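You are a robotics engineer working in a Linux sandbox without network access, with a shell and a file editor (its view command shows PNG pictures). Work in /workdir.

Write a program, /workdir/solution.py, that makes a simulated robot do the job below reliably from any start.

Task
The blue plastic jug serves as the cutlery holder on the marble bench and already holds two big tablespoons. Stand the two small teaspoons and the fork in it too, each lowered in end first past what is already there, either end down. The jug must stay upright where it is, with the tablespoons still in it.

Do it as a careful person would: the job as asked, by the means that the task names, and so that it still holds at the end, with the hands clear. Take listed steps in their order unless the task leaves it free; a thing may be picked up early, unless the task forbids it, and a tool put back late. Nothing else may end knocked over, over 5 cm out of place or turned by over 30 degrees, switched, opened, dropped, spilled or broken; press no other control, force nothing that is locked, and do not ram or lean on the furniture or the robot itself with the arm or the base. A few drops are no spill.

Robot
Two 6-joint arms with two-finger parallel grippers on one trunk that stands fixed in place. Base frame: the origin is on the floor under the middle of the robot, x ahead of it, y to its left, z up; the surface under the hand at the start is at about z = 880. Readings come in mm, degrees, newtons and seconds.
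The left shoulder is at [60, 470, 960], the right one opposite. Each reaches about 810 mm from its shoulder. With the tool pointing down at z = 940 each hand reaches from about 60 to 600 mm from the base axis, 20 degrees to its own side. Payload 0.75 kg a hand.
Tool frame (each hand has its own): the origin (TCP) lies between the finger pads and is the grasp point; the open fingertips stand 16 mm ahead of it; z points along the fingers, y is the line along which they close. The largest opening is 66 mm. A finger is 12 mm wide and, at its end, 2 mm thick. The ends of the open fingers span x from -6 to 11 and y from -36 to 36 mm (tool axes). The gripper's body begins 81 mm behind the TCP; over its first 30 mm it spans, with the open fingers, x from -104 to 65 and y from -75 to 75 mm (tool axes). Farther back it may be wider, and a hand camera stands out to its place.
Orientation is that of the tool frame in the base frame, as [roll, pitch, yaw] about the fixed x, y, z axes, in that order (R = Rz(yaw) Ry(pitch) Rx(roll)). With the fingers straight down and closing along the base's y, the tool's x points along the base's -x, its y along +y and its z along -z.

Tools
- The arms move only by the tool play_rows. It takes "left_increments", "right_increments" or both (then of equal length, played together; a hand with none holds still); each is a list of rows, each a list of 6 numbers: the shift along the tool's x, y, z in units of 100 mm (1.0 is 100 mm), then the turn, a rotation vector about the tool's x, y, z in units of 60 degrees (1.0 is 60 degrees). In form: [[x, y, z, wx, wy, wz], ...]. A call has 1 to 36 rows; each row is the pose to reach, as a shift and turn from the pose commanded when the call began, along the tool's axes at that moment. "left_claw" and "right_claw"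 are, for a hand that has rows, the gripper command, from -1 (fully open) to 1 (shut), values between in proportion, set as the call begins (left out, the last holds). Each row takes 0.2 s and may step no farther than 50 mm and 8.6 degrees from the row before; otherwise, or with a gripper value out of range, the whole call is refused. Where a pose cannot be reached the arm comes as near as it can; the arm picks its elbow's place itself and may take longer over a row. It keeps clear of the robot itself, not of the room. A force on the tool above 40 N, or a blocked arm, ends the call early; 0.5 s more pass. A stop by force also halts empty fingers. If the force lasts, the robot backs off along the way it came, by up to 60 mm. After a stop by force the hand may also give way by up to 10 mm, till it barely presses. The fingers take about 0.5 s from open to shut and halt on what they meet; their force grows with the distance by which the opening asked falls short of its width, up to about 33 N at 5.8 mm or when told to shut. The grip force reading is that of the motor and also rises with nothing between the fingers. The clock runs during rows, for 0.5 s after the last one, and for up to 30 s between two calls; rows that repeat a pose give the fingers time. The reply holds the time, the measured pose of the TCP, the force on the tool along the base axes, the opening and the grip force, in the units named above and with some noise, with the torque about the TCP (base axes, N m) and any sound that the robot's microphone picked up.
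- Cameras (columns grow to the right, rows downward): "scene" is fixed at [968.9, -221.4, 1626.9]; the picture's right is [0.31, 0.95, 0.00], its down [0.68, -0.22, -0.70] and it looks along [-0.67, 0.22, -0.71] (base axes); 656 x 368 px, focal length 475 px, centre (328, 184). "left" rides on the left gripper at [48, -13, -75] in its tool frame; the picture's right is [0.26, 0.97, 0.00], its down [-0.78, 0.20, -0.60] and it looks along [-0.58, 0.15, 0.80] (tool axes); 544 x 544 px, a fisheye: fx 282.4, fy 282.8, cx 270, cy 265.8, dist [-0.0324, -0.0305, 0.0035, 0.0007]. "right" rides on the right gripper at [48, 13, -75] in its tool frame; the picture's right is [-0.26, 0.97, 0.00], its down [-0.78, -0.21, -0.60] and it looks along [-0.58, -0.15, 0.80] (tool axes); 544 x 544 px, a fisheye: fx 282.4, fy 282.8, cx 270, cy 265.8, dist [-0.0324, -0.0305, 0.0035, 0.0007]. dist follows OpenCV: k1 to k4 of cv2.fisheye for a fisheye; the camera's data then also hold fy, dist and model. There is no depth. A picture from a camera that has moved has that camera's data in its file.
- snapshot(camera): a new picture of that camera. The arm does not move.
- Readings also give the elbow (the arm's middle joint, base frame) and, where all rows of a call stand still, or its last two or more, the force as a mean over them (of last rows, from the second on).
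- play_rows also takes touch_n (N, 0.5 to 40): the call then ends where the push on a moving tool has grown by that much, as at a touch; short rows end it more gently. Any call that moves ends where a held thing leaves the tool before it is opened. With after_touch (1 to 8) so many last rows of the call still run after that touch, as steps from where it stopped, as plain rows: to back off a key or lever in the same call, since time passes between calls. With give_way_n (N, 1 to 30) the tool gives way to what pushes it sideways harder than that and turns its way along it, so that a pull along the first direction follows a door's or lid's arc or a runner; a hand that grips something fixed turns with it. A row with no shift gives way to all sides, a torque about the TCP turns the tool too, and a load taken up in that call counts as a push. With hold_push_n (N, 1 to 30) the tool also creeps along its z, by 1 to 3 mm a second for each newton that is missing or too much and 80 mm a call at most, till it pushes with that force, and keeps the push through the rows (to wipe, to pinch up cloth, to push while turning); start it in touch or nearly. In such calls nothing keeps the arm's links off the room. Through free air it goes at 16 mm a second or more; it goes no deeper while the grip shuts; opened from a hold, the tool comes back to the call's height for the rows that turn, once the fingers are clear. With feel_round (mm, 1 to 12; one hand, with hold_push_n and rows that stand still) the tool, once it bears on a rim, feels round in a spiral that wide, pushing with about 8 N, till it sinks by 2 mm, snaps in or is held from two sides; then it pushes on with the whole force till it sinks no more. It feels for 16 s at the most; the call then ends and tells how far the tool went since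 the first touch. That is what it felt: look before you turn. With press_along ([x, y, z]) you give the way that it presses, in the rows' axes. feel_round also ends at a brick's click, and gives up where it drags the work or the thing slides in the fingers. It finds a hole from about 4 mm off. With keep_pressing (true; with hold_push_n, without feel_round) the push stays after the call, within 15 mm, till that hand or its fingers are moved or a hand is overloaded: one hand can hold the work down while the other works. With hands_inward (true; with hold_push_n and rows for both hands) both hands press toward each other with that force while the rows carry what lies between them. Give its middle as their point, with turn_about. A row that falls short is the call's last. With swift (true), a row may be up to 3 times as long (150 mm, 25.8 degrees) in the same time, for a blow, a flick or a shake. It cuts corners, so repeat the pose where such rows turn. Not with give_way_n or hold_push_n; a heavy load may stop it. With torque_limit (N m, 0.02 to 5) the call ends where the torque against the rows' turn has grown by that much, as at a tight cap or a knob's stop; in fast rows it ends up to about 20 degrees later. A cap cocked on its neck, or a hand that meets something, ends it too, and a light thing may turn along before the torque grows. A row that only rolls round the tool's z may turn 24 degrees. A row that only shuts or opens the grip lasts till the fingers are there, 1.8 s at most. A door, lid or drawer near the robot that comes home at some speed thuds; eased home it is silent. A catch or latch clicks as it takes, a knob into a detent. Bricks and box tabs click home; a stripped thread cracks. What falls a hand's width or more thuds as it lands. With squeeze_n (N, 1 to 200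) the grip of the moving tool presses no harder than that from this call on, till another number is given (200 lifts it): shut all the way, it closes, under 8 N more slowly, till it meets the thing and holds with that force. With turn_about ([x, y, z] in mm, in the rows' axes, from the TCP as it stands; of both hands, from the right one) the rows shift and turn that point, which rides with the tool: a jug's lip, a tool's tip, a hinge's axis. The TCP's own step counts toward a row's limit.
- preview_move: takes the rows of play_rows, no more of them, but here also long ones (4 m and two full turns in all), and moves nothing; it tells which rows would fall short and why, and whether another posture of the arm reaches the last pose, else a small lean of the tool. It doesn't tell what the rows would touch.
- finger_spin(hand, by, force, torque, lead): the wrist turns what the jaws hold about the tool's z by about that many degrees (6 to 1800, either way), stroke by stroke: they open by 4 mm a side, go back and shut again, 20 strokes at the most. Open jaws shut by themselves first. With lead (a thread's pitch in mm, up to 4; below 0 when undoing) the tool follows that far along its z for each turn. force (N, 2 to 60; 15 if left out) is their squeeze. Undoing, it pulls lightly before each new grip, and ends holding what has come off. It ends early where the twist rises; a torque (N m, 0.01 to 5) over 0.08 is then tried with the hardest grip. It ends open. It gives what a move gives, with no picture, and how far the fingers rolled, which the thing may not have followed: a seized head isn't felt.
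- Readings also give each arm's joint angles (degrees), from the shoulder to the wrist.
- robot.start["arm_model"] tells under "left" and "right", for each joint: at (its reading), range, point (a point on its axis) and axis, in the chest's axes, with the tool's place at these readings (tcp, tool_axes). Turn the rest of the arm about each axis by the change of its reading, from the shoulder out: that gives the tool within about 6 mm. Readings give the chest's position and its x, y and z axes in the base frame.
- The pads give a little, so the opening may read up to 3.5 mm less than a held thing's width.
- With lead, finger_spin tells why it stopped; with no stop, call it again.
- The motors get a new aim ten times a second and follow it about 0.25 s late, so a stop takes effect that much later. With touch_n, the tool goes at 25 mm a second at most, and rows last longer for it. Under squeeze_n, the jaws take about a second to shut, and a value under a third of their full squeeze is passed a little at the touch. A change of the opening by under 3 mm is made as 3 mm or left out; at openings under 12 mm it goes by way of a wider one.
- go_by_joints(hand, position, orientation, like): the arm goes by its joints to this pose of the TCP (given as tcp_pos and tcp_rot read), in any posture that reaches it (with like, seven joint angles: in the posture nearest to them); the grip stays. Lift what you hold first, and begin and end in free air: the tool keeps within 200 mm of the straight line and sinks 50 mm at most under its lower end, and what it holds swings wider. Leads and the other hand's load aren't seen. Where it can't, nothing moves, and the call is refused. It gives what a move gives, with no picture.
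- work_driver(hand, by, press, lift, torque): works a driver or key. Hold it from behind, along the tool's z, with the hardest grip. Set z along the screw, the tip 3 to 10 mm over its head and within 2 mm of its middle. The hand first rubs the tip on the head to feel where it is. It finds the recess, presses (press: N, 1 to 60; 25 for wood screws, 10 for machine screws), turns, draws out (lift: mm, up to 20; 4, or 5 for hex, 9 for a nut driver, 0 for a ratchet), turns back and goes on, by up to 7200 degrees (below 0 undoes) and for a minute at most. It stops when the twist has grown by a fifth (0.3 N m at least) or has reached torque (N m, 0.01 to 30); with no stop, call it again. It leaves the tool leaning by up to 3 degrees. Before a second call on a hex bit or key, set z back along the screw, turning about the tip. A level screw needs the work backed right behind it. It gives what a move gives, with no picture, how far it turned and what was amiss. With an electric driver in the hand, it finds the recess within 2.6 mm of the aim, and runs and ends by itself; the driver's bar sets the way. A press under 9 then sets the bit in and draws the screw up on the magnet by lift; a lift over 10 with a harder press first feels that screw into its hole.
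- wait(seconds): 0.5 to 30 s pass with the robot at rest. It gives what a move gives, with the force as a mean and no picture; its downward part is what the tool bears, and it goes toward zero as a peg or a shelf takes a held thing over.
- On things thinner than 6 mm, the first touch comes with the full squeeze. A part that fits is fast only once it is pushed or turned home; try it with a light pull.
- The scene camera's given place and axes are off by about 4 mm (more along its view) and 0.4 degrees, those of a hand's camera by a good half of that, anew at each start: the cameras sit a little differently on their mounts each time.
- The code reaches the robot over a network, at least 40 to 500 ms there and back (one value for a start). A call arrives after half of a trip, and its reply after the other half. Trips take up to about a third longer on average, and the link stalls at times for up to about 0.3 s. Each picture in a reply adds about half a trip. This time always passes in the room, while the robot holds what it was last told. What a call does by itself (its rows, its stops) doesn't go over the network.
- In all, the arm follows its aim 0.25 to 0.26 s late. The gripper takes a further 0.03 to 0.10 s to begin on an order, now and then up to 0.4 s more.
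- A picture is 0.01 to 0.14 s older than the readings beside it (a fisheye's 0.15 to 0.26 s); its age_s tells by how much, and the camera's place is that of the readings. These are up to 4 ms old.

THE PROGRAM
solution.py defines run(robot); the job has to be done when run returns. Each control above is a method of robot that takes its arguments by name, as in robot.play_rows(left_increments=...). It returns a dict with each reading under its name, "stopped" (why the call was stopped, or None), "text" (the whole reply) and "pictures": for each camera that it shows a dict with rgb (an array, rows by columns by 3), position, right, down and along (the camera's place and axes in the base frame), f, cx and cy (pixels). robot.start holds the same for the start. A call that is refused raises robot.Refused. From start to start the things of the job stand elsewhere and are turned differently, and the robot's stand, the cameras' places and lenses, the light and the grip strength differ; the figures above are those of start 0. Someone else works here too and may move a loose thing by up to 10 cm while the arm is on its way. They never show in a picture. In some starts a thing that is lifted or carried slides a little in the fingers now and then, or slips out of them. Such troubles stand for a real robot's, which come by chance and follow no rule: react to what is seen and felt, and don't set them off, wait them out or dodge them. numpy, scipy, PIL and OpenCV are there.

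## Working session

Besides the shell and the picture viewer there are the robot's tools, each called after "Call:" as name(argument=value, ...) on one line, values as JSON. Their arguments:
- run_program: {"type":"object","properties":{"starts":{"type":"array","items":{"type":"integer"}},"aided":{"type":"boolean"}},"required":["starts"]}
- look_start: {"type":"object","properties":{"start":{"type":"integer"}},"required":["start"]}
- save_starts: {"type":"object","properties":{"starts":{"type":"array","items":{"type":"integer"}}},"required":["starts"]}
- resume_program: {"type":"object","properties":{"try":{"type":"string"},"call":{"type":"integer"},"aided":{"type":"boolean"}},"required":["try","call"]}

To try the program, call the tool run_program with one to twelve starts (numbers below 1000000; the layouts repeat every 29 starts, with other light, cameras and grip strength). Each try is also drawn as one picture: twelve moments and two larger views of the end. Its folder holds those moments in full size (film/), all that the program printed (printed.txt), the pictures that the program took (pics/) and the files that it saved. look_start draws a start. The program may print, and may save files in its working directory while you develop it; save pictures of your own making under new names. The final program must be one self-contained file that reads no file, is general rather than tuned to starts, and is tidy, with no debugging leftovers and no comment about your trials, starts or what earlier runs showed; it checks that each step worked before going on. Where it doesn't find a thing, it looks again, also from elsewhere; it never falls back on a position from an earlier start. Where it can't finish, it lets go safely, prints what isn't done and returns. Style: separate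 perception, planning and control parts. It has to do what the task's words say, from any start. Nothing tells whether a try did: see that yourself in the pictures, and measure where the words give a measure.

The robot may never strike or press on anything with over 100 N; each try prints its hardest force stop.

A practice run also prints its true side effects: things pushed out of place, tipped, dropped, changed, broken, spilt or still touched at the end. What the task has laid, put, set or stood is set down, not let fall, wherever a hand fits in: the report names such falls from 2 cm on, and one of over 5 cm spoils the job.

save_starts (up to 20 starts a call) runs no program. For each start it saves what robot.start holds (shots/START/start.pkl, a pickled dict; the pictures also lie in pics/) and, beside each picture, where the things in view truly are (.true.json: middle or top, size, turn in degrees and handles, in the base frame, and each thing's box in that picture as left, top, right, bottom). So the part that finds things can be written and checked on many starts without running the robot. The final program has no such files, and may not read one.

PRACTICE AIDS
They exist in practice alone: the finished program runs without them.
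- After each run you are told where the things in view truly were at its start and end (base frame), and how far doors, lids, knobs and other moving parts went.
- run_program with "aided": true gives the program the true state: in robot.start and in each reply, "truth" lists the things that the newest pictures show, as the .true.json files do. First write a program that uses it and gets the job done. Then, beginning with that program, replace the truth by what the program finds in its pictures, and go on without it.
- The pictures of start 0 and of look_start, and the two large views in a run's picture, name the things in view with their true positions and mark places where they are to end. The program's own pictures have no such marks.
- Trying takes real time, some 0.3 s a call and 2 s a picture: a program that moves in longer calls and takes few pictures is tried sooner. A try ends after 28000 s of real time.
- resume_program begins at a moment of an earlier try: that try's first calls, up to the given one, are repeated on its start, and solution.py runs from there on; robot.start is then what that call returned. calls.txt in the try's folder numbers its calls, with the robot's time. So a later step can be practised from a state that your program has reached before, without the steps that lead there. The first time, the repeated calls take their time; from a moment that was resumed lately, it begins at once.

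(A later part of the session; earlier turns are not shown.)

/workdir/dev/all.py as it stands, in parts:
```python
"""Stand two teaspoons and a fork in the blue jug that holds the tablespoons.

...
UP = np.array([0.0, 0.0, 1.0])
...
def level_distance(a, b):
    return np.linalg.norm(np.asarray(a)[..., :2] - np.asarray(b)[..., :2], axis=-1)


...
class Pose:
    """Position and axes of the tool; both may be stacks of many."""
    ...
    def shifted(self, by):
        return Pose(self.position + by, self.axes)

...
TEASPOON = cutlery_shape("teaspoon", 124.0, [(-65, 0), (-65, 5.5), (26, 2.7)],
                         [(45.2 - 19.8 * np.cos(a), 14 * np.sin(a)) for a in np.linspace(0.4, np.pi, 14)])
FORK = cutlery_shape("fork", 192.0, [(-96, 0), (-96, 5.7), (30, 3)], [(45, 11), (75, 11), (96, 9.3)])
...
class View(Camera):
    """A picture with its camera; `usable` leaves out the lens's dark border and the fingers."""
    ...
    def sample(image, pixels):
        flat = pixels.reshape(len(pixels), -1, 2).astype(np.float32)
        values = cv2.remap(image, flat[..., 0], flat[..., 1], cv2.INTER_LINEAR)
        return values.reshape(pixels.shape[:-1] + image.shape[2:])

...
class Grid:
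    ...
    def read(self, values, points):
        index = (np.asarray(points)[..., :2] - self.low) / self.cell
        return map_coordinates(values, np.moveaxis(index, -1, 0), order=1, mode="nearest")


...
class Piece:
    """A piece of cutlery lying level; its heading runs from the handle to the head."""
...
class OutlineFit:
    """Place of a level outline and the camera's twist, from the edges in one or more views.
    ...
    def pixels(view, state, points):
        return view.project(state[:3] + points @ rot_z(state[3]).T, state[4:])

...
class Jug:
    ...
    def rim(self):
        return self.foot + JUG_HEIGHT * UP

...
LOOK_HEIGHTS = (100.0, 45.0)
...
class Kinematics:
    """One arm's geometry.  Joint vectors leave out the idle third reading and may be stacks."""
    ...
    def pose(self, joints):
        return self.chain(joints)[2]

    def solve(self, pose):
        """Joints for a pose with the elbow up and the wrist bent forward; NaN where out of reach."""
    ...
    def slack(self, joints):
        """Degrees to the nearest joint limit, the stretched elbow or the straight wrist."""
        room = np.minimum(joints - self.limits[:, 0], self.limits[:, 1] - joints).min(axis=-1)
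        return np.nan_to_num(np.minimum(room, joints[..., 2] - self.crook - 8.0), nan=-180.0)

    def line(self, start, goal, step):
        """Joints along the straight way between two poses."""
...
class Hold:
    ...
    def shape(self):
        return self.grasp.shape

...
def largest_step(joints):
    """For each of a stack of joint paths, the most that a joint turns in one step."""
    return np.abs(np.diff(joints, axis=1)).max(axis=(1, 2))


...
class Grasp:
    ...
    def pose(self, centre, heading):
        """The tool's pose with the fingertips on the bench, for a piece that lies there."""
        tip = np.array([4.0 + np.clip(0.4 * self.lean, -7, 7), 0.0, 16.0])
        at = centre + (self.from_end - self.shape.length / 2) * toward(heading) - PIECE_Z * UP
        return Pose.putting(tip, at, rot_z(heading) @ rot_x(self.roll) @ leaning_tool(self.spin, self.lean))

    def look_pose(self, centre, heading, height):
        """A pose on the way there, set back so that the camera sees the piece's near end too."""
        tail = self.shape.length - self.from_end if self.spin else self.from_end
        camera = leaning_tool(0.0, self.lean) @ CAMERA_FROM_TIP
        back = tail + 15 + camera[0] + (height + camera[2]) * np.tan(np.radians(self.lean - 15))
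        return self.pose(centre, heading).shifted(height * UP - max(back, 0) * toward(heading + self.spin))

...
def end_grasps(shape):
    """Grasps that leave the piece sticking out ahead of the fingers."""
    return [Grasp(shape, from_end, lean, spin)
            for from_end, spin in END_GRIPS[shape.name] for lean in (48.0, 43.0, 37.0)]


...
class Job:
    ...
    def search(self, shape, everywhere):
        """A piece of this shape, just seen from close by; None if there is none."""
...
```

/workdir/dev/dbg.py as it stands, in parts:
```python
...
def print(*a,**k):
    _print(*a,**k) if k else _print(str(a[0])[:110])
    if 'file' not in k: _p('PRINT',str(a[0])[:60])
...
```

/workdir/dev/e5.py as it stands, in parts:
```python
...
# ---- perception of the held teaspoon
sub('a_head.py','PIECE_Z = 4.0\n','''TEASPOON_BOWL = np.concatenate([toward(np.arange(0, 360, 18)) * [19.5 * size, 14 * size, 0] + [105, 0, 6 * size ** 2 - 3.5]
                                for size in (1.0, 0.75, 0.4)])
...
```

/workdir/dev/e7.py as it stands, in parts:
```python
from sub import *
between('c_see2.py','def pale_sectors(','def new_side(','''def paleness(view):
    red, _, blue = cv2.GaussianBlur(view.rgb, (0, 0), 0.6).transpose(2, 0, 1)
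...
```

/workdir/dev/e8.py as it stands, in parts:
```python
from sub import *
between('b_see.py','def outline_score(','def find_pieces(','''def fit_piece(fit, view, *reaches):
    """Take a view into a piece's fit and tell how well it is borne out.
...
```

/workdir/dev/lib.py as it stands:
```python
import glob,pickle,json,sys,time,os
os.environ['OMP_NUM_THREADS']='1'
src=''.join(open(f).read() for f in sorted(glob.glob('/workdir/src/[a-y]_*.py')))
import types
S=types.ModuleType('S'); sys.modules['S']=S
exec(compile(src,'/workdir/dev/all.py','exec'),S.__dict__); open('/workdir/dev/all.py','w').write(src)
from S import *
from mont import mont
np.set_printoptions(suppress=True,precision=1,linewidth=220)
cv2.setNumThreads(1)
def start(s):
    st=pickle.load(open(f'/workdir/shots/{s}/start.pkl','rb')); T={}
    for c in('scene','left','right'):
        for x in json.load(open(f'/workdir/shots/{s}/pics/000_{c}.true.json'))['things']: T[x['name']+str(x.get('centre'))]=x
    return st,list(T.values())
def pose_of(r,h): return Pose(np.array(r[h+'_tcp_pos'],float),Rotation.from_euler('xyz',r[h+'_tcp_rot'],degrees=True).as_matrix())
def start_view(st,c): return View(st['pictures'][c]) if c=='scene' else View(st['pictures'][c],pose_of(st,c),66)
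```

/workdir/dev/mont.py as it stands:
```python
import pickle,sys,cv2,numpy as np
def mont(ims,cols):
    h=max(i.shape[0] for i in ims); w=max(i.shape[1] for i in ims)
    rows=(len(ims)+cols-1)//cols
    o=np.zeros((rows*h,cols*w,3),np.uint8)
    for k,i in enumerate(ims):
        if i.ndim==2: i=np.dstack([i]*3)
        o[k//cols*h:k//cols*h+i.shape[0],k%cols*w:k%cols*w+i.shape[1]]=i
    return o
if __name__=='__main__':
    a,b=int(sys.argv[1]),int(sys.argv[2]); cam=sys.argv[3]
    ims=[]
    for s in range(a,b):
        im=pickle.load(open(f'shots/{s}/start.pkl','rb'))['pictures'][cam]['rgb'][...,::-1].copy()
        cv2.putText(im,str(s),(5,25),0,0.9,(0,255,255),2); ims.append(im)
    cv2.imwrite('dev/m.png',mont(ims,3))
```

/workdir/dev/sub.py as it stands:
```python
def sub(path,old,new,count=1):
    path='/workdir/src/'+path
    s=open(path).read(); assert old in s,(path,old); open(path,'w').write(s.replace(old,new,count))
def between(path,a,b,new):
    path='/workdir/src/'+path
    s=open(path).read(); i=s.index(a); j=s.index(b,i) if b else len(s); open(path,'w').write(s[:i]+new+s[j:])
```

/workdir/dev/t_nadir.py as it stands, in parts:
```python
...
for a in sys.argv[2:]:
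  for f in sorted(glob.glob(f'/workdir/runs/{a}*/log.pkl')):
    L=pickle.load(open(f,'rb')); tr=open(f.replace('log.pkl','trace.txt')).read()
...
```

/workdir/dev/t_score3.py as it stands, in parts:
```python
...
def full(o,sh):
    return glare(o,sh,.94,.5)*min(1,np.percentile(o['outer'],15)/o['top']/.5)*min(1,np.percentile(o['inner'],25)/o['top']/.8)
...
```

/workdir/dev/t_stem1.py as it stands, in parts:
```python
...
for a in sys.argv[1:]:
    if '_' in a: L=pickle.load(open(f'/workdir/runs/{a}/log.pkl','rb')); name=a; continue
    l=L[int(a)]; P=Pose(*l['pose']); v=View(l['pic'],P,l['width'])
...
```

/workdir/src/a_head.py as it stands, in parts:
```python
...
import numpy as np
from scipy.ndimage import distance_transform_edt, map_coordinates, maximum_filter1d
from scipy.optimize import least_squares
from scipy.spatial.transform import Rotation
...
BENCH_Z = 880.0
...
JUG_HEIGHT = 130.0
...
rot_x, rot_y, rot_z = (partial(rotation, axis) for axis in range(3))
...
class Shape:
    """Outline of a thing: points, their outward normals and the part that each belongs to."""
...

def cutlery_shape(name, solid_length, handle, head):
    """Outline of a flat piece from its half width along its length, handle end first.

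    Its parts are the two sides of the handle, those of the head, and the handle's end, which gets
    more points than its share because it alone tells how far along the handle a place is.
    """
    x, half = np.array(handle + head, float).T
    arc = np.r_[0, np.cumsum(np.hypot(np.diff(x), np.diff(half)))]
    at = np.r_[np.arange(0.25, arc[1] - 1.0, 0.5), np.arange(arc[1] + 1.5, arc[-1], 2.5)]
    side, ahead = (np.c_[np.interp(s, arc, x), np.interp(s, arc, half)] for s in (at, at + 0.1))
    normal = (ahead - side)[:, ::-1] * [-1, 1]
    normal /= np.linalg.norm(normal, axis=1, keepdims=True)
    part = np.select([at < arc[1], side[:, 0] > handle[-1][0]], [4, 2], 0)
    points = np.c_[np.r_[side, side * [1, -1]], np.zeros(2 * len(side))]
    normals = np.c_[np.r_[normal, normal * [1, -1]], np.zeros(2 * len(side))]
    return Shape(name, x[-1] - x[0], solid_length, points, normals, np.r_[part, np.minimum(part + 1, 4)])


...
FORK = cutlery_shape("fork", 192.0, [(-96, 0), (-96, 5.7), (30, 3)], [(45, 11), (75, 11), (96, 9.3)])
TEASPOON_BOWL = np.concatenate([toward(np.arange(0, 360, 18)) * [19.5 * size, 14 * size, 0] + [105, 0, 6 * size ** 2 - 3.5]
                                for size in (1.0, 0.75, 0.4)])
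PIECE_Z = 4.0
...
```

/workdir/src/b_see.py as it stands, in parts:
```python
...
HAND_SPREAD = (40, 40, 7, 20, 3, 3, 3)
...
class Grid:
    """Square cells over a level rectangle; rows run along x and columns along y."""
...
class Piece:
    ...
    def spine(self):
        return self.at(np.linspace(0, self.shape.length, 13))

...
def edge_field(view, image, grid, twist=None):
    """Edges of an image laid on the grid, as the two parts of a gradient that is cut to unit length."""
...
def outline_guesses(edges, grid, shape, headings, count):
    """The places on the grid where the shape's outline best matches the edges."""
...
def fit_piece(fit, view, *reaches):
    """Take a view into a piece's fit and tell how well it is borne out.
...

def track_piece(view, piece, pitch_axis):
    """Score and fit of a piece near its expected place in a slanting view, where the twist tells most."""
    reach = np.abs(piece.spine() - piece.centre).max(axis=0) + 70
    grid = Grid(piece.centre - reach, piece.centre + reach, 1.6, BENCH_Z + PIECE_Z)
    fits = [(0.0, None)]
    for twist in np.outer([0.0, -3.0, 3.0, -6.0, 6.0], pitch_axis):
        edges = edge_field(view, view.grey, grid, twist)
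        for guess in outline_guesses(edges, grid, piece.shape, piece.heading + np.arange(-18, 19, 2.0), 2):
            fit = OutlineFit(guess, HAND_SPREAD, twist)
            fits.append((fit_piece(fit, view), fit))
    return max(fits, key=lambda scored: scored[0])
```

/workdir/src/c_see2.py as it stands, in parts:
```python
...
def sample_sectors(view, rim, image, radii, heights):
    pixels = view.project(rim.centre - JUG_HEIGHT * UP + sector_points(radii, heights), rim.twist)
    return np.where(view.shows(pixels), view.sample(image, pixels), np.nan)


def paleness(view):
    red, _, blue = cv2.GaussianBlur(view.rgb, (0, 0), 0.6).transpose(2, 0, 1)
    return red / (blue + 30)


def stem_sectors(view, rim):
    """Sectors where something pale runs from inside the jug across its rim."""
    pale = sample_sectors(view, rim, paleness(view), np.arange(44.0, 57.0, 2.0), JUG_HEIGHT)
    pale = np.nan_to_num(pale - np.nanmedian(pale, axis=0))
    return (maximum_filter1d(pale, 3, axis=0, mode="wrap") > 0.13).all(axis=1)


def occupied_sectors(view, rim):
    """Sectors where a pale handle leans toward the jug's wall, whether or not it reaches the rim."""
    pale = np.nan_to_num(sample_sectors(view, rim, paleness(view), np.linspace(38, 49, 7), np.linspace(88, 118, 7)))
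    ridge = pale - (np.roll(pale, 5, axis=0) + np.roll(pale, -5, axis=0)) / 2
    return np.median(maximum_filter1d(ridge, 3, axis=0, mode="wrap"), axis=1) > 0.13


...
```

```bash
cd /workdir; grep -A4 "plan_move" runs/019_start17/trace.txt | sed -n '/from118/,$p' | head -4 | cut -c1-160; cd dev; cat > t_over2.py <<'EOF'
from lib import *
import re
ims=[]
for a in sys.argv[1:]:
    if '_' in a: L=pickle.load(open(f'/workdir/runs/{a}/log.pkl','rb')); tr=open(f'/workdir/runs/{a}/trace.txt').read(); name=a; continue
    l=L[int(a)]; P=Pose(*l['pose']); v=View(l['pic'],P,l['width'])
    T=[t for t in l['truth'] if t['name'] in('teaspoon','fork') and t['centre'][2]<890]
    t=min(T,key=lambda t:level_distance(t['centre'],P.position+60*P.axes[:,2])); p=Piece(TEASPOON if t['name']=='teaspoon' else FORK,np.array(t['centre']),t['yaw']+90)
    m=re.search(rf'(?:track_piece|mid) #{a} (\S+) \[([^\]]*)\]',tr); st0=np.array(m[2].split(),float)
    im=cv2.resize(l['pic']['rgb'][:340,102:442,::-1],None,fx=1.6,fy=1.6,interpolation=cv2.INTER_CUBIC)
    for st,c in((st0,(0,0,255)),(np.r_[p.centre,p.heading,0,0,0],(0,160,0))):
        for x in OutlineFit.pixels(v,st,p.shape.points): cv2.circle(im,tuple(((x-[102,0]+.5)*1.6).astype(int)),1,c,-1)
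    print(name,a,m[1],st0,'true',p.centre,p.heading)
    cv2.putText(im,f'{name} {a} {m[1]}',(5,18),0,.5,(0,255,255),1); ims.append(im)
cv2.imwrite('m.png',mont(ims,min(len(ims),4)))
EOF
python3 t_over2.py 019_start12 37 38 43 44 019_start17 30 31 36 37
```

```text
[  240] plan_move right c3.3 from118 lean48.0 spin180.0 roll0.0  
[  248] track_piece #30 0.45 [ 303.2 -314.5  875.7  176.    -2.4   -1.8   -0. ] 
[  251] fit_piece mid #31 0.30 [ 300.2 -315.5  870.3  174.    -0.4   -0.4   -2.6] 
[  265] touch_down err [2.6 1.8 7.9] from [ 0.8 -0.6 14.4]
019_start12 37 0.57 [ 438.6 -155.4  874.   115.7    4.8    1.1   -0. ] true [ 440. -171.  884.] 119.0
019_start12 38 0.28 [ 433.3 -158.7  873.8  114.8    3.8    2.9   -1.3] true [ 440. -171.  884.] 119.0
019_start12 43 0.58 [ 440.9 -171.5  878.   116.3   -1.3   -0.5    0. ] true [ 438. -171.  884.] 119.0
019_start12 44 0.54 [ 442.1 -171.8  877.7  116.4   -1.2   -0.9    0.2] true [ 438. -171.  884.] 119.0
019_start17 30 0.45 [ 303.2 -314.5  875.7  176.    -2.4   -1.8   -0. ] true [ 312. -279.  884.] 181.0
019_start17 31 0.30 [ 300.2 -315.5  870.3  174.    -0.4   -0.4   -2.6] true [ 312. -279.  884.] 181.0
019_start17 36 0.48 [ 298.2 -329.5  875.7  175.7   -3.    -0.8    0. ] true [ 311. -294.  884.] 180.0
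019_start17 37 0.24 [ 277.  -323.1  871.1  182.3   -3.6    8.2    2.6] true [ 311. -294.  884.] 180.0
```

View /workdir/dev/m.png

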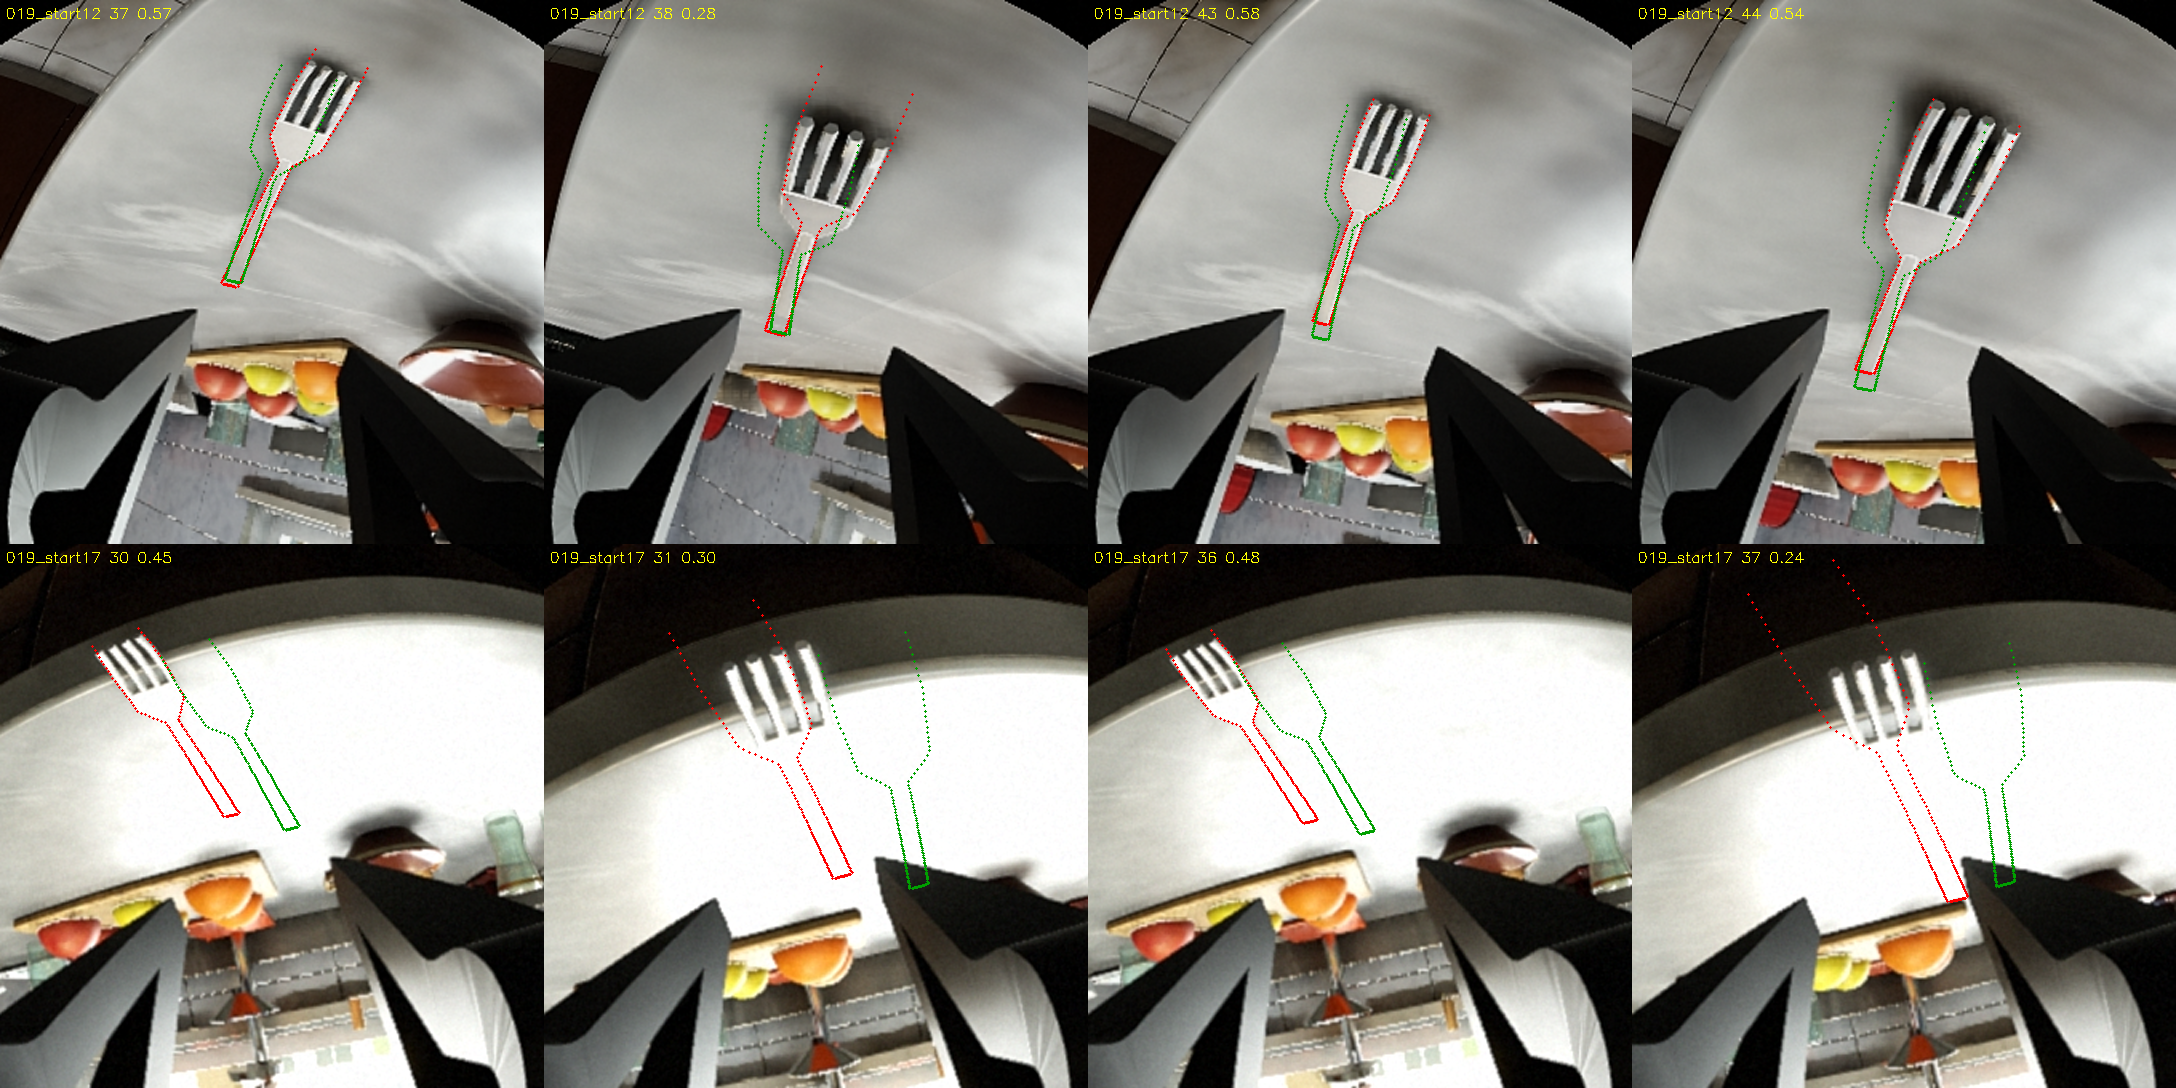

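```bash
cd /workdir/dev; grep -h "mid #" ../runs/019*/trace.txt | awk '{for(i=1;i<=NF;i++) if($i ~ /^#/) printf "%s ", $(i+1)}' | tr ' ' '\n' | sort | tr '\n' ' '; echo;  grep -h "track_piece" ../runs/019*/trace.txt | awk '{for(i=1;i<=NF;i++) if($i ~ /^#/) printf "%s ", $(i+1)}' | tr ' ' '\n' | sort | tr '\n' ' '; cat > t_rect.py <<'EOF'
from lib import *
import re
ims=[]
for a in sys.argv[1:]:
    if '_' in a: L=pickle.load(open(f'/workdir/runs/{a}/log.pkl','rb')); tr=open(f'/workdir/runs/{a}/trace.txt').read(); name=a; continue
    l=L[int(a)]; P=Pose(*l['pose']); v=View(l['pic'],P,l['width'])
    m=re.search(rf'(?:track_piece|mid) #{a} (\S+) \[([^\]]*)\]',tr); st=np.array(m[2].split(),float)
    x,y=np.meshgrid(np.arange(20,110,.1),np.arange(-16,16,.1)); pts=np.stack([x,y,0*x],-1)
    im=v.sample(v.rgb,OutlineFit.pixels(v,st,pts))[...,::-1].astype(np.uint8).copy()
    for X in range(20,110,10): cv2.line(im,((X-20)*10,0),((X-20)*10,20),(0,0,255),1); cv2.putText(im,str(X),((X-20)*10+2,32),0,.4,(0,0,255),1)
    for p in FORK.points: cv2.circle(im,(int((p[0]-20)*10),int((p[1]+16)*10)),2,(0,0,255),-1)
    cv2.putText(im,f'{name} {a} {m[1]}',(5,310),0,.5,(0,255,255),1); ims.append(im)
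cv2.imwrite('m.png',mont(ims,2))
EOF
grep -h -A2 "plan_move.*from\(100\|67\)" ../runs/019_start1[1-6]/trace.txt | grep -c mid; python3 t_rect.py 019_start12 33 34 44 019_start11 38 42 019_start17 46
```

```text
0.21 0.24 0.28 0.30 0.37 0.38 0.38 0.39 0.41 0.43 0.45 0.48 0.48 0.51 0.51 0.51 0.51 0.52 0.53 0.53 0.53 0.54 0.54 0.54 0.56 0.56 0.57 0.57 0.58 0.58 0.60 0.60 0.63 0.66 0.67 0.68 0.68 0.69 0.71 0.72 0.74 0.74 0.74 0.75 0.75 0.78 0.79 0.79 0.80 0.81 0.81 0.82 0.84 0.84 0.84 0.86 0.87 
0.45 0.48 0.49 0.52 0.53 0.54 0.54 0.57 0.57 0.58 0.59 0.61 0.61 0.61 0.62 0.62 0.64 0.65 0.66 0.67 0.67 0.68 0.71 0.73 0.73 0.74 0.74 0.75 0.75 0.75 0.76 0.78 0.78 0.78 0.80 0.80 0.80 0.80 0.81 0.81 0.81 0.81 0.81 0.82 0.83 0.83 0.84 0.84 0.85 0.85 0.86 0.87 0.87 0.87 0.87 0.88 0.90 4
```

View /workdir/dev/m.png

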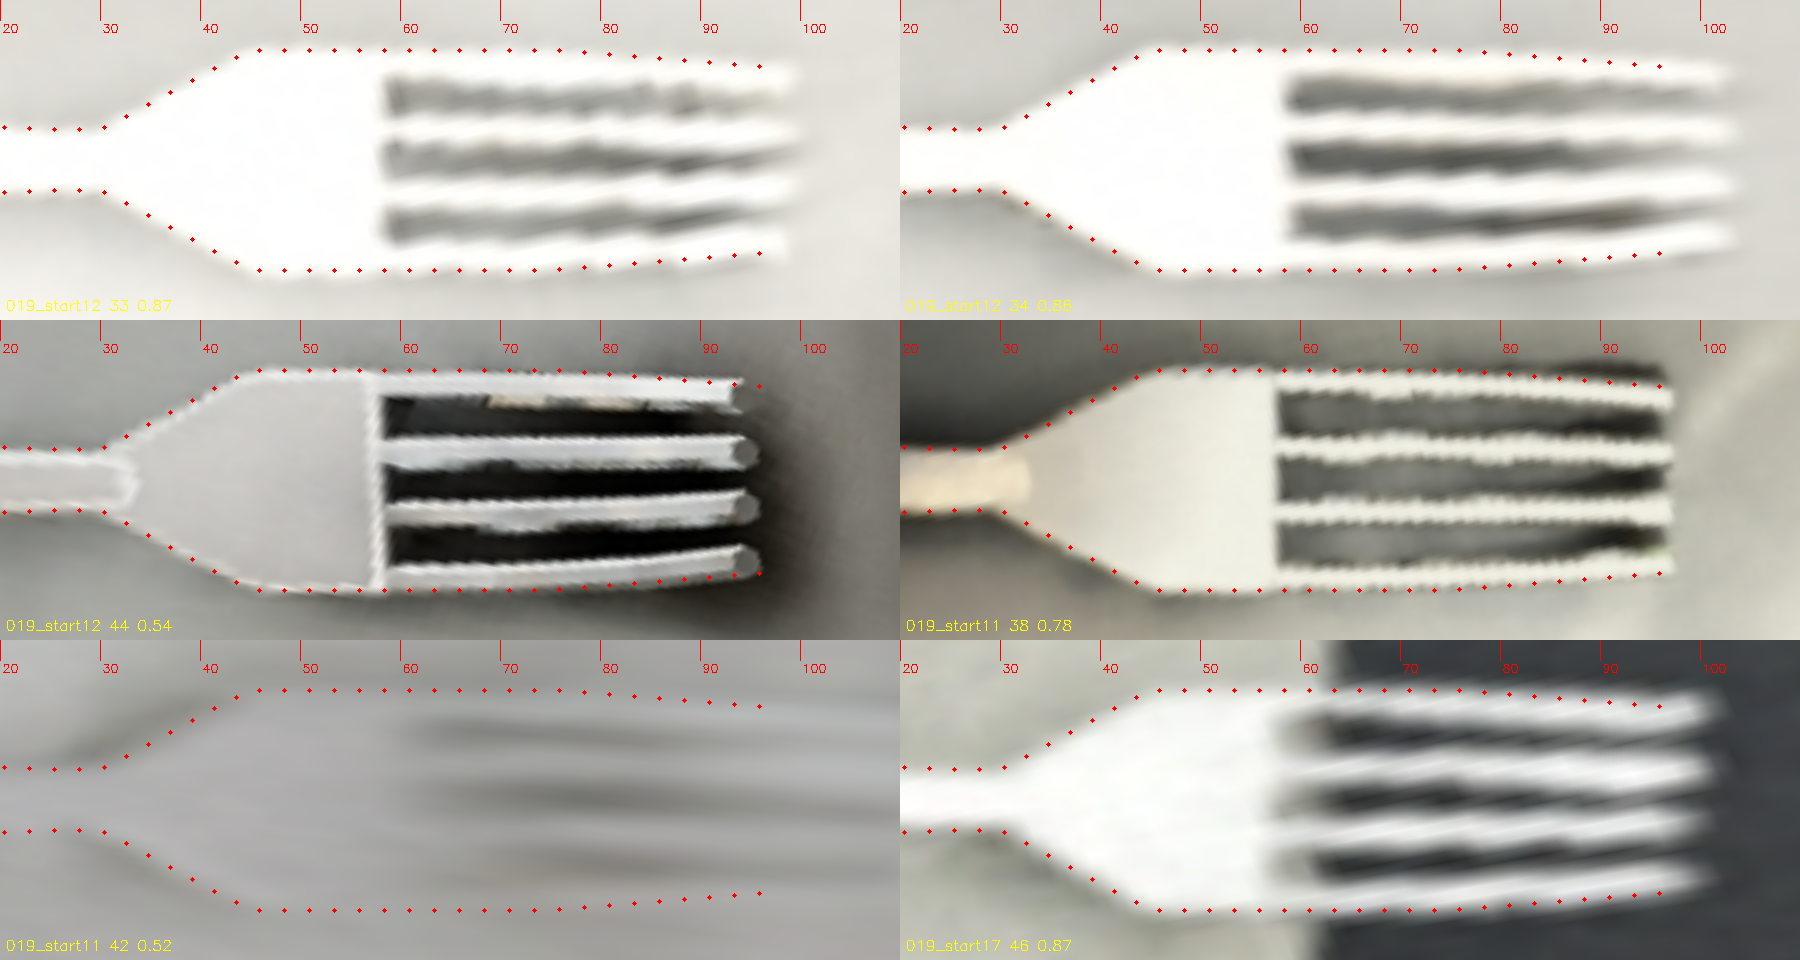

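```bash
cd /workdir/dev; cp -r ../src /tmp/src_019; python3 - <<'EOF'
from sub import *
between('a_head.py','def cutlery_shape','TEASPOON_BOWL','''def cutlery_shape(name, solid_length, handle, head, notches=()):
    """Outline of a flat piece from its half width along its length, handle end first.

    Its parts are the two sides of the handle, those of the head, and the handle's end.  That end and
    the notches between tines get more points than their share: they tell how far along a place is.
    """
    x, half = np.array(handle + head, float).T
    arc = np.r_[0, np.cumsum(np.hypot(np.diff(x), np.diff(half)))]
    at = np.r_[np.arange(0.25, arc[1] - 1.0, 0.5), np.arange(arc[1] + 1.5, arc[-1], 2.5)]
    side, ahead = (np.c_[np.interp(s, arc, x), np.interp(s, arc, half)] for s in (at, at + 0.1))
    normal = np.r_[(ahead - side)[:, ::-1] * [-1, 1], np.tile([1.0, 0.0], (len(notches), 1))]
    normal /= np.linalg.norm(normal, axis=1, keepdims=True)
    part = np.r_[np.select([at < arc[1], side[:, 0] > handle[-1][0]], [4, 2], 0), np.full(len(notches), 2)]
    points, normals = (np.c_[np.r_[values, values * [1, -1]], np.zeros(2 * len(values))]
                       for values in (np.vstack([side, *notches]), normal))
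    return Shape(name, x[-1] - x[0], solid_length, points, normals, np.r_[part, np.minimum(part + 1, 4)])


TEASPOON = cutlery_shape("teaspoon", 124.0, [(-65, 0), (-65, 5.5), (26, 2.7)],
                         [(45.2 - 19.8 * np.cos(a), 14 * np.sin(a)) for a in np.linspace(0.4, np.pi, 14)])
FORK = cutlery_shape("fork", 192.0, [(-96, 0), (-96, 5.7), (30, 3)], [(45, 11), (75, 11), (96, 9.3)],
                     [(58.3, y) for y in (0.1, 0.4, 0.7, 5.6, 5.9, 6.2, 6.4, 6.7, 7.0)])
''')
between('b_see.py','def track_piece',None,'''def track_piece(view, piece, pitch_axis, earlier=None):
    """Score and fit of a piece near its expected place in a slanting view, where the twist tells most.

    An earlier fit of the same piece, from much the same posture, is carried on.
    """
    reach = np.abs(piece.spine() - piece.centre).max(axis=0) + 70
    grid = Grid(piece.centre - reach, piece.centre + reach, 1.6, BENCH_Z + PIECE_Z)
    fits = [(0.0, None)]
    for twist in np.outer([0.0, -3.0, 3.0, -6.0, 6.0], pitch_axis):
        edges = edge_field(view, view.grey, grid, twist)
        for guess in outline_guesses(edges, grid, piece.shape, piece.heading + np.arange(-18, 19, 2.0), 2):
            fit = OutlineFit(guess, HAND_SPREAD, twist)
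            if earlier is not None:
                fit.matches = list(earlier.matches)
            fits.append((fit_piece(fit, view, (8.0, 5.0, 2.5, 2.0)), fit))
    if earlier is not None:
        fits.append((fit_piece(earlier, view, (14.0, 8.0, 4.0, 2.5, 2.0)), earlier))
    return max(fits, key=lambda scored: scored[0])
''')
between('c_see2.py','def stem_sectors','def occupied','''def stem_sectors(view, rim):
    """Sectors where something pale, and narrower than a sheen, runs from inside the jug across its rim."""
    pale = sample_sectors(view, rim, paleness(view), np.arange(44.0, 57.0, 2.0), JUG_HEIGHT)
    pale = white_tophat(np.nan_to_num(pale), (15, 1), mode="wrap")
    return (maximum_filter1d(pale, 3, axis=0, mode="wrap") > 0.12).all(axis=1)


''')
sub('a_head.py','maximum_filter1d\n','maximum_filter1d, white_tophat\n')
EOF
cat > t_pair.py <<'EOF'
from lib import *
import re
for a in sys.argv[1:]:
  for f in sorted(glob.glob(f'/workdir/runs/{a}*/log.pkl')):
    L=pickle.load(open(f,'rb')); tr=open(f.replace('log.pkl','trace.txt')).read()
    for i,old,st in re.findall(r'mid #(\d+) (\S+) \[([^\]]*)\]',tr):
        i=int(i)-1; l=L[i]; P=Pose(*l['pose']); v=View(l['pic'],P,l['width']); st=np.array(st.split(),float)
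        T=[t for t in l['truth'] if t['name'] in('teaspoon','fork') and t['centre'][2]<890]
        t=min(T,key=lambda t:level_distance(t['centre'],P.position+60*P.axes[:,2])); p=Piece(TEASPOON if t['name']=='teaspoon' else FORK,np.array(t['centre'])+[8,-6,0],t['yaw']+92)
        s,fit=track_piece(v,p,P.axes[:,1]); l=L[i+1]; t0=time.time()
        s2,fit2=track_piece(View(l['pic'],Pose(*l['pose']),l['width']),fit.piece,P.axes[:,1],fit)
        R=rot_z(t['yaw']+90)
        print(f'{f[18:-8]} #{i} {t["name"][0]} {s:.2f} mid {old}->{s2:.2f} {"same" if fit2 is fit else "new "} old{((st[:3]-t["centre"])@R).round()} new{((fit2.centre-t["centre"])@R).round()} {fit2.twist.round()} {time.time()-t0:.1f}'.replace('. ',' ').replace('.]',']'),flush=True)
EOF
(python3 t_pair.py 019_start1[1-4] 019_start8 > /tmp/a.txt &  python3 t_pair.py 019_start1[5-9] > /tmp/b.txt; wait); cat /tmp/a.txt /tmp/b.txt | sed 's/  */ /g'
```

```text
start11 #3 t 0.85 mid 0.79->0.81 new old[2 1 1] new[2 1 1] [-2 -1 -0] 0.6
start11 #7 t 0.75 mid 0.54->0.56 new old[ 1 2 10] new[ 1 2 10] [ 2 -3 -2] 0.6
start11 #20 t 0.86 mid 0.51->0.51 new old[ 5 -2 -2] new[ 5 -2 -2] [ 1 -0 -1] 0.8
start11 #24 t 0.67 mid 0.48->0.48 new old[ 3 -0 8] new[ 3 -0 8] [-1 -1 -2] 0.6
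start11 #37 f 0.87 mid 0.78->0.79 new old[-1 -2 -6] new[-2 -1 -5] [-0 -1 -2] 0.7
start11 #41 f 0.63 mid 0.52->0.54 new old[-0 6 -3] new[-0 5 -3] [-1 -2 -2] 0.7
start12 #3 t 0.61 mid 0.51->0.51 new old[ 2 -0 3] new[ 2 -0 3] [ 1 -2 -2] 0.7
start12 #16 t 0.74 mid 0.72->0.71 new old[ 4 -1 5] new[ 4 -1 5] [-0 1 2] 0.6
start12 #33 f 0.86 mid 0.86->0.86 new old[ 1 1 -4] new[ 1 1 -3] [ 0 2 -1] 0.7
start12 #37 f 0.56 mid 0.28->0.62 new old[ 14 -0 -10] new[ 0 3 -6] [-1 0 -3] 0.8
start12 #43 f 0.59 mid 0.54->0.56 new old[-3 -3 -6] new[-2 -3 -6] [-2 -0 1] 0.8
start13 #3 t 0.71 mid 0.71->0.72 new old[6 1 3] new[6 1 3] [-2 -1 1] 0.7
start13 #7 t 0.54 mid 0.37->0.38 same old[-1 -3 4] new[-1 -3 4] [-5 0 0] 0.7
start13 #20 t 0.61 mid 0.38->0.38 same old[-1 -1 4] new[-1 -1 4] [-4 3 0] 0.7
start13 #33 f 0.79 mid 0.57->0.74 new old[-11 -8 -2] new[-1 -2 -2] [-1 -1 4] 0.8
start13 #37 f 0.81 mid 0.84->0.85 new old[-0 -2 -7] new[-0 -2 -7] [-2 2 -1] 0.7
start14 #3 t 0.72 mid 0.53->0.54 new old[ 4 -2 2] new[ 4 -2 2] [ 0 -3 -0] 0.6
start14 #7 t 0.76 mid 0.60->0.61 new old[ 3 2 10] new[ 3 2 10] [ 2 -6 -4] 0.7
start14 #20 t 0.84 mid 0.74->0.74 new old[11 1 2] new[11 1 2] [ 0 -3 -0] 0.6
start14 #24 t 0.67 mid 0.56->0.57 new old[ 7 -10 1] new[ 7 -10 1] [-2 -2 3] 0.6
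start14 #37 f 0.87 mid 0.68->0.70 new old[-10 3 -2] new[-10 3 -1] [-2 -4 3] 0.8
start8 #3 t 0.66 mid 0.48->0.49 new old[ 1 -6 4] new[ 1 -6 4] [-2 -4 -3] 0.7
start8 #17 t 0.59 mid 0.53->0.54 new old[ 5 -3 -3] new[ 5 -3 -3] [-3 -2 -1] 0.6
start8 #21 t 0.73 mid 0.51->0.52 new old[ 8 -4 4] new[ 8 -4 3] [-1 3 8] 0.7
start8 #39 f 0.89 mid 0.84->0.86 new old[ 6 -6 0] new[ 7 -6 0] [1 0 0] 0.8
start15 #4 t 0.69 mid 0.43->0.42 new old[-0 6 7] new[-0 6 7] [ 4 -3 -3] 0.7
start15 #17 t 0.66 mid 0.51->0.51 new old[ 8 4 -0] new[ 8 4 -0] [-1 -3 0] 0.6
start15 #30 f 0.83 mid 0.82->0.82 new old[-1 -2 -6] new[-1 -2 -5] [-1 0 -0] 0.7
start15 #34 f 0.53 mid 0.38->0.38 new old[-9 0 -7] new[-7 -1 -6] [-1 2 -0] 0.8
start16 #3 t 0.64 mid 0.57->0.58 new old[-3 -1 -8] new[-3 -1 -7] [-1 -0 -0] 0.6
start16 #7 t 0.84 mid 0.68->0.68 new old[ 6 -5 -4] new[ 6 -5 -4] [-2 2 1] 0.6
start16 #21 t 0.77 mid 0.66->0.67 new old[ 5 -5 -4] new[ 5 -5 -4] [-1 1 -1] 0.6
start16 #35 f 0.69 mid 0.39->0.42 new old[ 3 5 -1] new[ 2 6 -1] [ 2 1 -0] 0.7
start17 #4 t 0.82 mid 0.54->0.54 new old[ 1 -1 -3] new[ 1 -1 -3] [-2 -1 -2] 0.7
start17 #17 t 0.57 mid 0.53->0.54 new old[-1 -8 0] new[-1 -8 -0] [ 2 3 -1] 0.7
start17 #30 f 0.48 mid 0.30->0.41 new old[ 12 36 -14] new[ 1 20 -9] [-2 -3 8] 0.8
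start17 #36 f 0.50 mid 0.24->0.39 new old[ 34 29 -13] new[14 13 -7] [-5 3 14] 0.8
start17 #41 f 0.51 mid 0.21->0.40 new old[ 33 28 -17] new[17 10 -7] [-5 4 16] 0.8
start17 #46 f 0.84 mid 0.41->0.74 new old[-4 -5 4] new[-3 -3 5] [-1 -4 5] 0.7
start18 #3 t 0.81 mid 0.67->0.67 new old[-2 0 3] new[-2 0 3] [ 1 2 -0] 0.6
start18 #18 t 0.54 mid 0.60->0.61 new old[ 4 -1 2] new[ 4 -1 1] [ 0 -1 -1] 0.6
start18 #22 t 0.73 mid 0.74->0.75 new old[-2 2 4] new[-2 2 4] [2 0 0] 0.6
start18 #35 f 0.81 mid 0.69->0.69 new old[-1 -4 -3] new[-1 -4 -2] [-2 0 -2] 0.8
start18 #39 f 0.53 mid 0.45->0.47 new old[-4 -1 -5] new[-1 -1 -4] [ 1 -1 -2] 0.8
start19 #3 t 0.80 mid 0.56->0.56 same old[ 3 2 -2] new[ 3 2 -2] [-2 2 -0] 0.6
start19 #7 t 0.62 mid 0.58->0.58 new old[ -4 -11 1] new[ -3 -11 1] [-2 2 -1] 0.6
start19 #20 t 0.75 mid 0.63->0.64 new old[ 3 -2 2] new[ 3 -2 1] [-1 1 -0] 0.7
start19 #24 t 0.62 mid 0.58->0.59 new old[ -4 -10 2] new[ -4 -10 1] [-2 2 -1] 0.6
start19 #55 f 0.90 mid 0.87->0.86 new old[ 3 0 -7] new[ 3 0 -7] [ 2 2 -1] 0.7
start19 #59 f 0.78 mid 0.81->0.83 new old[ 1 1 -7] new[ 1 1 -7] [ 2 1 -1] 0.9
start19 #63 f 0.82 mid 0.81->0.83 new old[ 1 2 -7] new[ 1 2 -7] [ 2 1 -0] 1.0
start19 #67 f 0.80 mid 0.79->0.82 new old[-0 2 -8] new[ 0 2 -7] [ 2 2 -0] 1.0
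start19 #71 f 0.82 mid 0.74->0.77 same old[-0 3 -8] new[-0 4 -7] [3 1 1] 1.0
start19 #75 f 0.81 mid 0.75->0.78 new old[ 0 2 -8] new[ 0 3 -7] [2 1 0] 1.0
start19 #79 f 0.80 mid 0.75->0.78 new old[ 1 2 -7] new[ 1 2 -7] [ 2 1 -0] 1.0
start19 #83 f 0.80 mid 0.80->0.82 new old[ 1 0 -8] new[ 2 0 -8] [ 1 2 -1] 1.0
start19 #87 f 0.86 mid 0.84->0.83 new old[ 2 -8 -1] new[ 2 -8 -1] [0 2 1] 0.8
```

```bash
cd /workdir; grep "plan_move\|PRINT\|find_pieces" runs/019_start19/trace.txt | sed -n '/Setback/,$p' | cut -c1-130 | tail -24; grep -h plan_move runs/019_start1[1-8]/trace.txt runs/019_start8/trace.txt | awk '{for(i=1;i<=NF;i++) if($i ~ /^c[0-9]/) printf "%s ", $i}'
```

```text
[  429] find_pieces #51 t(782,400,87)0.27 t(812,3,3)0.21 f(791,1,-6)0.17 t(654,43,-60)0.16 (2.4s)
[  435] find_pieces #52 f(778,428,87)0.39 t(742,336,-3)0.35 t(682,396,90)0.27 t(586,419,-141)0.23 (2.3s)
[  439] find_pieces #53 t(534,630,51)0.36 t(742,571,3)0.32 f(455,587,-126)0.31 f(490,683,27)0.29 (2.4s)
[  453] find_pieces #54 f(426,-135,69)0.84 f(277,-279,-90)0.29 f(359,-210,90)0.19 f(295,-250,93)0.19 (2.4s)
[  453] plan_move right c14.4 from100 lean0 spin0 roll0 f(470,-170,-45)0.00 
[  513] find_pieces #58 f(474,-177,-45)0.77 f(468,-138,-144)0.29 f(329,-300,-90)0.19 t(561,-82,18)0.19 (2.3s)
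[  513] plan_move right c19.2 from100 lean0 spin0 roll0 f(470,-170,-45)0.00 
[  564] find_pieces #62 f(476,-175,-45)0.79 t(458,-140,-153)0.27 t(500,-111,42)0.26 f(359,-204,90)0.21 (2.3s)
[  564] plan_move right c21.8 from100 lean0 spin0 roll0 f(470,-170,-45)0.00 
[  615] find_pieces #66 f(476,-177,-45)0.80 f(522,-92,39)0.23 t(460,-138,-153)0.20 f(359,-249,87)0.19 (2.3s)
[  615] plan_move right c24.8 from100 lean0 spin0 roll0 f(470,-170,-45)0.00 
[  665] find_pieces #70 f(478,-178,-48)0.77 f(522,-94,39)0.23 t(305,-218,-96)0.16 f(329,-300,-90)0.16 (2.2s)
[  665] plan_move right c27.6 from100 lean0 spin0 roll0 f(470,-170,-45)0.00 
[  715] find_pieces #74 f(478,-177,-48)0.83 f(522,-92,39)0.22 f(327,-300,-90)0.17 t(460,-138,-153)0.16 (2.3s)
[  715] plan_move right c30.6 from100 lean0 spin0 roll0 f(470,-170,-45)0.00 
[  766] find_pieces #78 f(476,-177,-45)0.78 t(498,-111,39)0.26 t(460,-138,-153)0.19 t(559,-82,18)0.16 (2.3s)
[  766] plan_move right c33.1 from100 lean0 spin0 roll0 f(470,-170,-45)0.00 
[  818] find_pieces #82 f(474,-177,-45)0.80 t(460,-140,-153)0.26 f(522,-94,39)0.23 t(572,-62,12)0.20 (2.3s)
[  818] plan_move right c35.5 from100 lean0 spin0 roll0 f(470,-170,-45)0.00 
[  869] find_pieces #86 f(474,-175,-48)0.80 t(498,-111,42)0.25 t(306,-217,-99)0.16 t(559,-82,18)0.16 (2.1s)
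[  869] plan_move left c8.5 from68 lean48.0 spin0.0 roll0.0  
[  944] PRINT A fork stands in the jug.
[  953] find_pieces #97 f(307,-27,45)0.26 t(264,-35,39)0.19 t(361,-445,87)0.19 f(361,-344,87)0.18 (4.4s)
[  953] PRINT Not seen to stand in the jug: 1 teaspoon.
c18.1 c14.2 c13.8 c10.4 c9.7 c5.1 c4.3 c6.8 c8.0 c6.4 c4.2 c7.5 c3.8 c3.8 c8.6 c4.1 c9.9 c5.5 c7.2 c3.8 c2.2 c10.8 c6.7 c6.6 c3.1 c9.5 c7.9 c4.0 c4.2 c10.6 c8.8 c3.3 c4.8 c5.5 c5.7 c10.7 c14.0 c9.1 c8.8 c5.4 c5.2 c7.2 c3.8 c4.5 
```

```bash
cd /workdir/dev; cat t_plan.py | head -60; cat > t_x.py <<'EOF'
from lib import *
st,T=start(19); K=Kinematics(st,'left')
for c,h in(((470,-170),-45),((476,-176),-45),((474,-175),-48),((478,-178),-48)):
  for g in end_grasps(FORK)[:3]:
    C=np.r_[c,884.][None]; H=np.array([h],float); pose=g.pose(C,H)
    way=[pose.shifted(-10*UP),pose.shifted(45*UP),*(g.look_pose(C,H,x) for x in LOOK_HEIGHTS[::-1])]
    J=np.stack([K.solve(s) for s in way],1); print(c,h,g.lean,K.slack(J)[0],largest_step(J),J[0,-1])
EOF
python3 t_x.py
```

```text
from lib import *
def setup(s):
    st,T=start(s); v=start_view(st,'scene'); room=Room(); foot=find_jug(v); room.jug=Jug(foot)
    J=[x for x in T if x['name']=='measuring jug']
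    if not J: return None
    y=J[0]['yaw']; d=wrap(SECTORS-y); room.jug.set_sectors((d>-4)&(d<30),abs(d)<4)
    room.pieces=[Piece(TEASPOON if t['name']=='teaspoon' else FORK,np.r_[t['centre'][:2],884],t['yaw']+90) for t in T if t['name'] in('teaspoon','fork')]
    room.pieces.sort(key=lambda p:p.shape.length)
    room.take_in(v)
    # stand-in for hand views
    X=room.grid.points; cl=[t for t in T if t['name'] in('tea glass','arak glass','coffee cup')]
    if cl: room.votes[(X[...,0]<cl[0]['centre'][0]-65)&(X[...,0]>room.front_edge)]=1
    room.update_clutter()
    B={h:Body(Kinematics(st,h),np.array([48,13*(1 if h=='right' else -1),-75.])) for h in('left','right')}
    return room,B,y
if __name__=='__main__':
  for s in range(int(sys.argv[1]),int(sys.argv[2])):
    r=setup(s)
    if not r: continue
    room,B,y=r; out=f'{s:2d} e{room.front_edge:.0f}'; t0=time.time()
    for p in list(room.pieces):
        m=plan_move(B,room,p,3.0,Counter()); out+=' | '+p.shape.name[0]
        if m and m.spot:
            out+=f' R({m.hand[0]}{m.cost:.1f})'; room.pieces[[q is p for q in room.pieces].index(True)]=p=m.spot; m=plan_move(B,room,p,6.0,Counter())
        if not m or m.spot: out+=' NONE'; continue
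        h=m.grasp.hold(); pl=plan_placing(B[m.hand],room,h); b=replace(B[m.hand],opening=19)
        q=b.kinematics.solve(pl.pose(h,room.jug.foot,0))
        out+=f' {m.hand[0]}{m.grasp.lean:.0f} c{m.cost:.1f}/{pl.cost:.1f} {"U" if m.grasp.spin else ""} s{wrap(pl.side-y):4.0f} r{np.hypot(*pl.foot[:2]):.0f} w{np.linalg.norm(pl.swing):.0f} l{np.degrees(np.arccos(abs((pl.axes@h.axes)[2,0]))):.0f} g{b.clearance(q,room.things_distance):.0f}'
        room.jug.add(pl.resting(p.shape,pl.side)); room.pieces=[q for q in room.pieces if q is not p]
    print(out,f'{time.time()-t0:.0f}s',flush=True)
(470, -170) -45 48.0 [11.1 12.2 24.2 30.2] [22.1] [ 63.3  35.1  62.3 -22.2  38.2  30.2]
(470, -170) -45 43.0 [   3.4 -180.    20.1   29.7] [nan] [ 62.6  40.3  50.7 -15.9  48.5  23.7]
(470, -170) -45 37.0 [-180.  -180.     0.7    8.8] [nan] [ 61.7  51.1  28.  -11.   65.5  18.1]
(476, -176) -45 48.0 [ 7.4 -0.3 21.8 31.5] [30.2] [ 63.   37.1  58.8 -21.2  39.5  28.9]
(476, -176) -45 43.0 [-180.  -180.    17.    26.9] [nan] [ 62.3  42.8  46.1 -15.3  50.4  22.7]
(476, -176) -45 37.0 [-180. -180. -180. -180.] [nan] [61.5  nan  nan  nan  nan  nan]
(474, -175) -48 48.0 [ 9.4  7.4 23.2 29.1] [25.1] [ 61.8  35.7  61.2 -17.   37.1  23. ]
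(474, -175) -48 43.0 [-180.  -180.    18.8   28.8] [nan] [ 61.2  41.2  49.  -12.1  48.2  17.9]
(474, -175) -48 37.0 [-180.  -180.  -180.     3.5] [nan] [60.6 53.8 22.7 -8.2 67.3 13.3]
(478, -178) -48 48.0 [ 7.1 -1.7 21.9 29.9] [31.6] [ 61.5  36.8  59.2 -16.4  37.9  22.3]
(478, -178) -48 43.0 [-180.  -180.    17.    27.2] [nan] [ 61.   42.6  46.4 -11.7  49.3  17.3]
(478, -178) -48 37.0 [-180. -180. -180. -180.] [nan] [60.4  nan  nan  nan  nan  nan]
```

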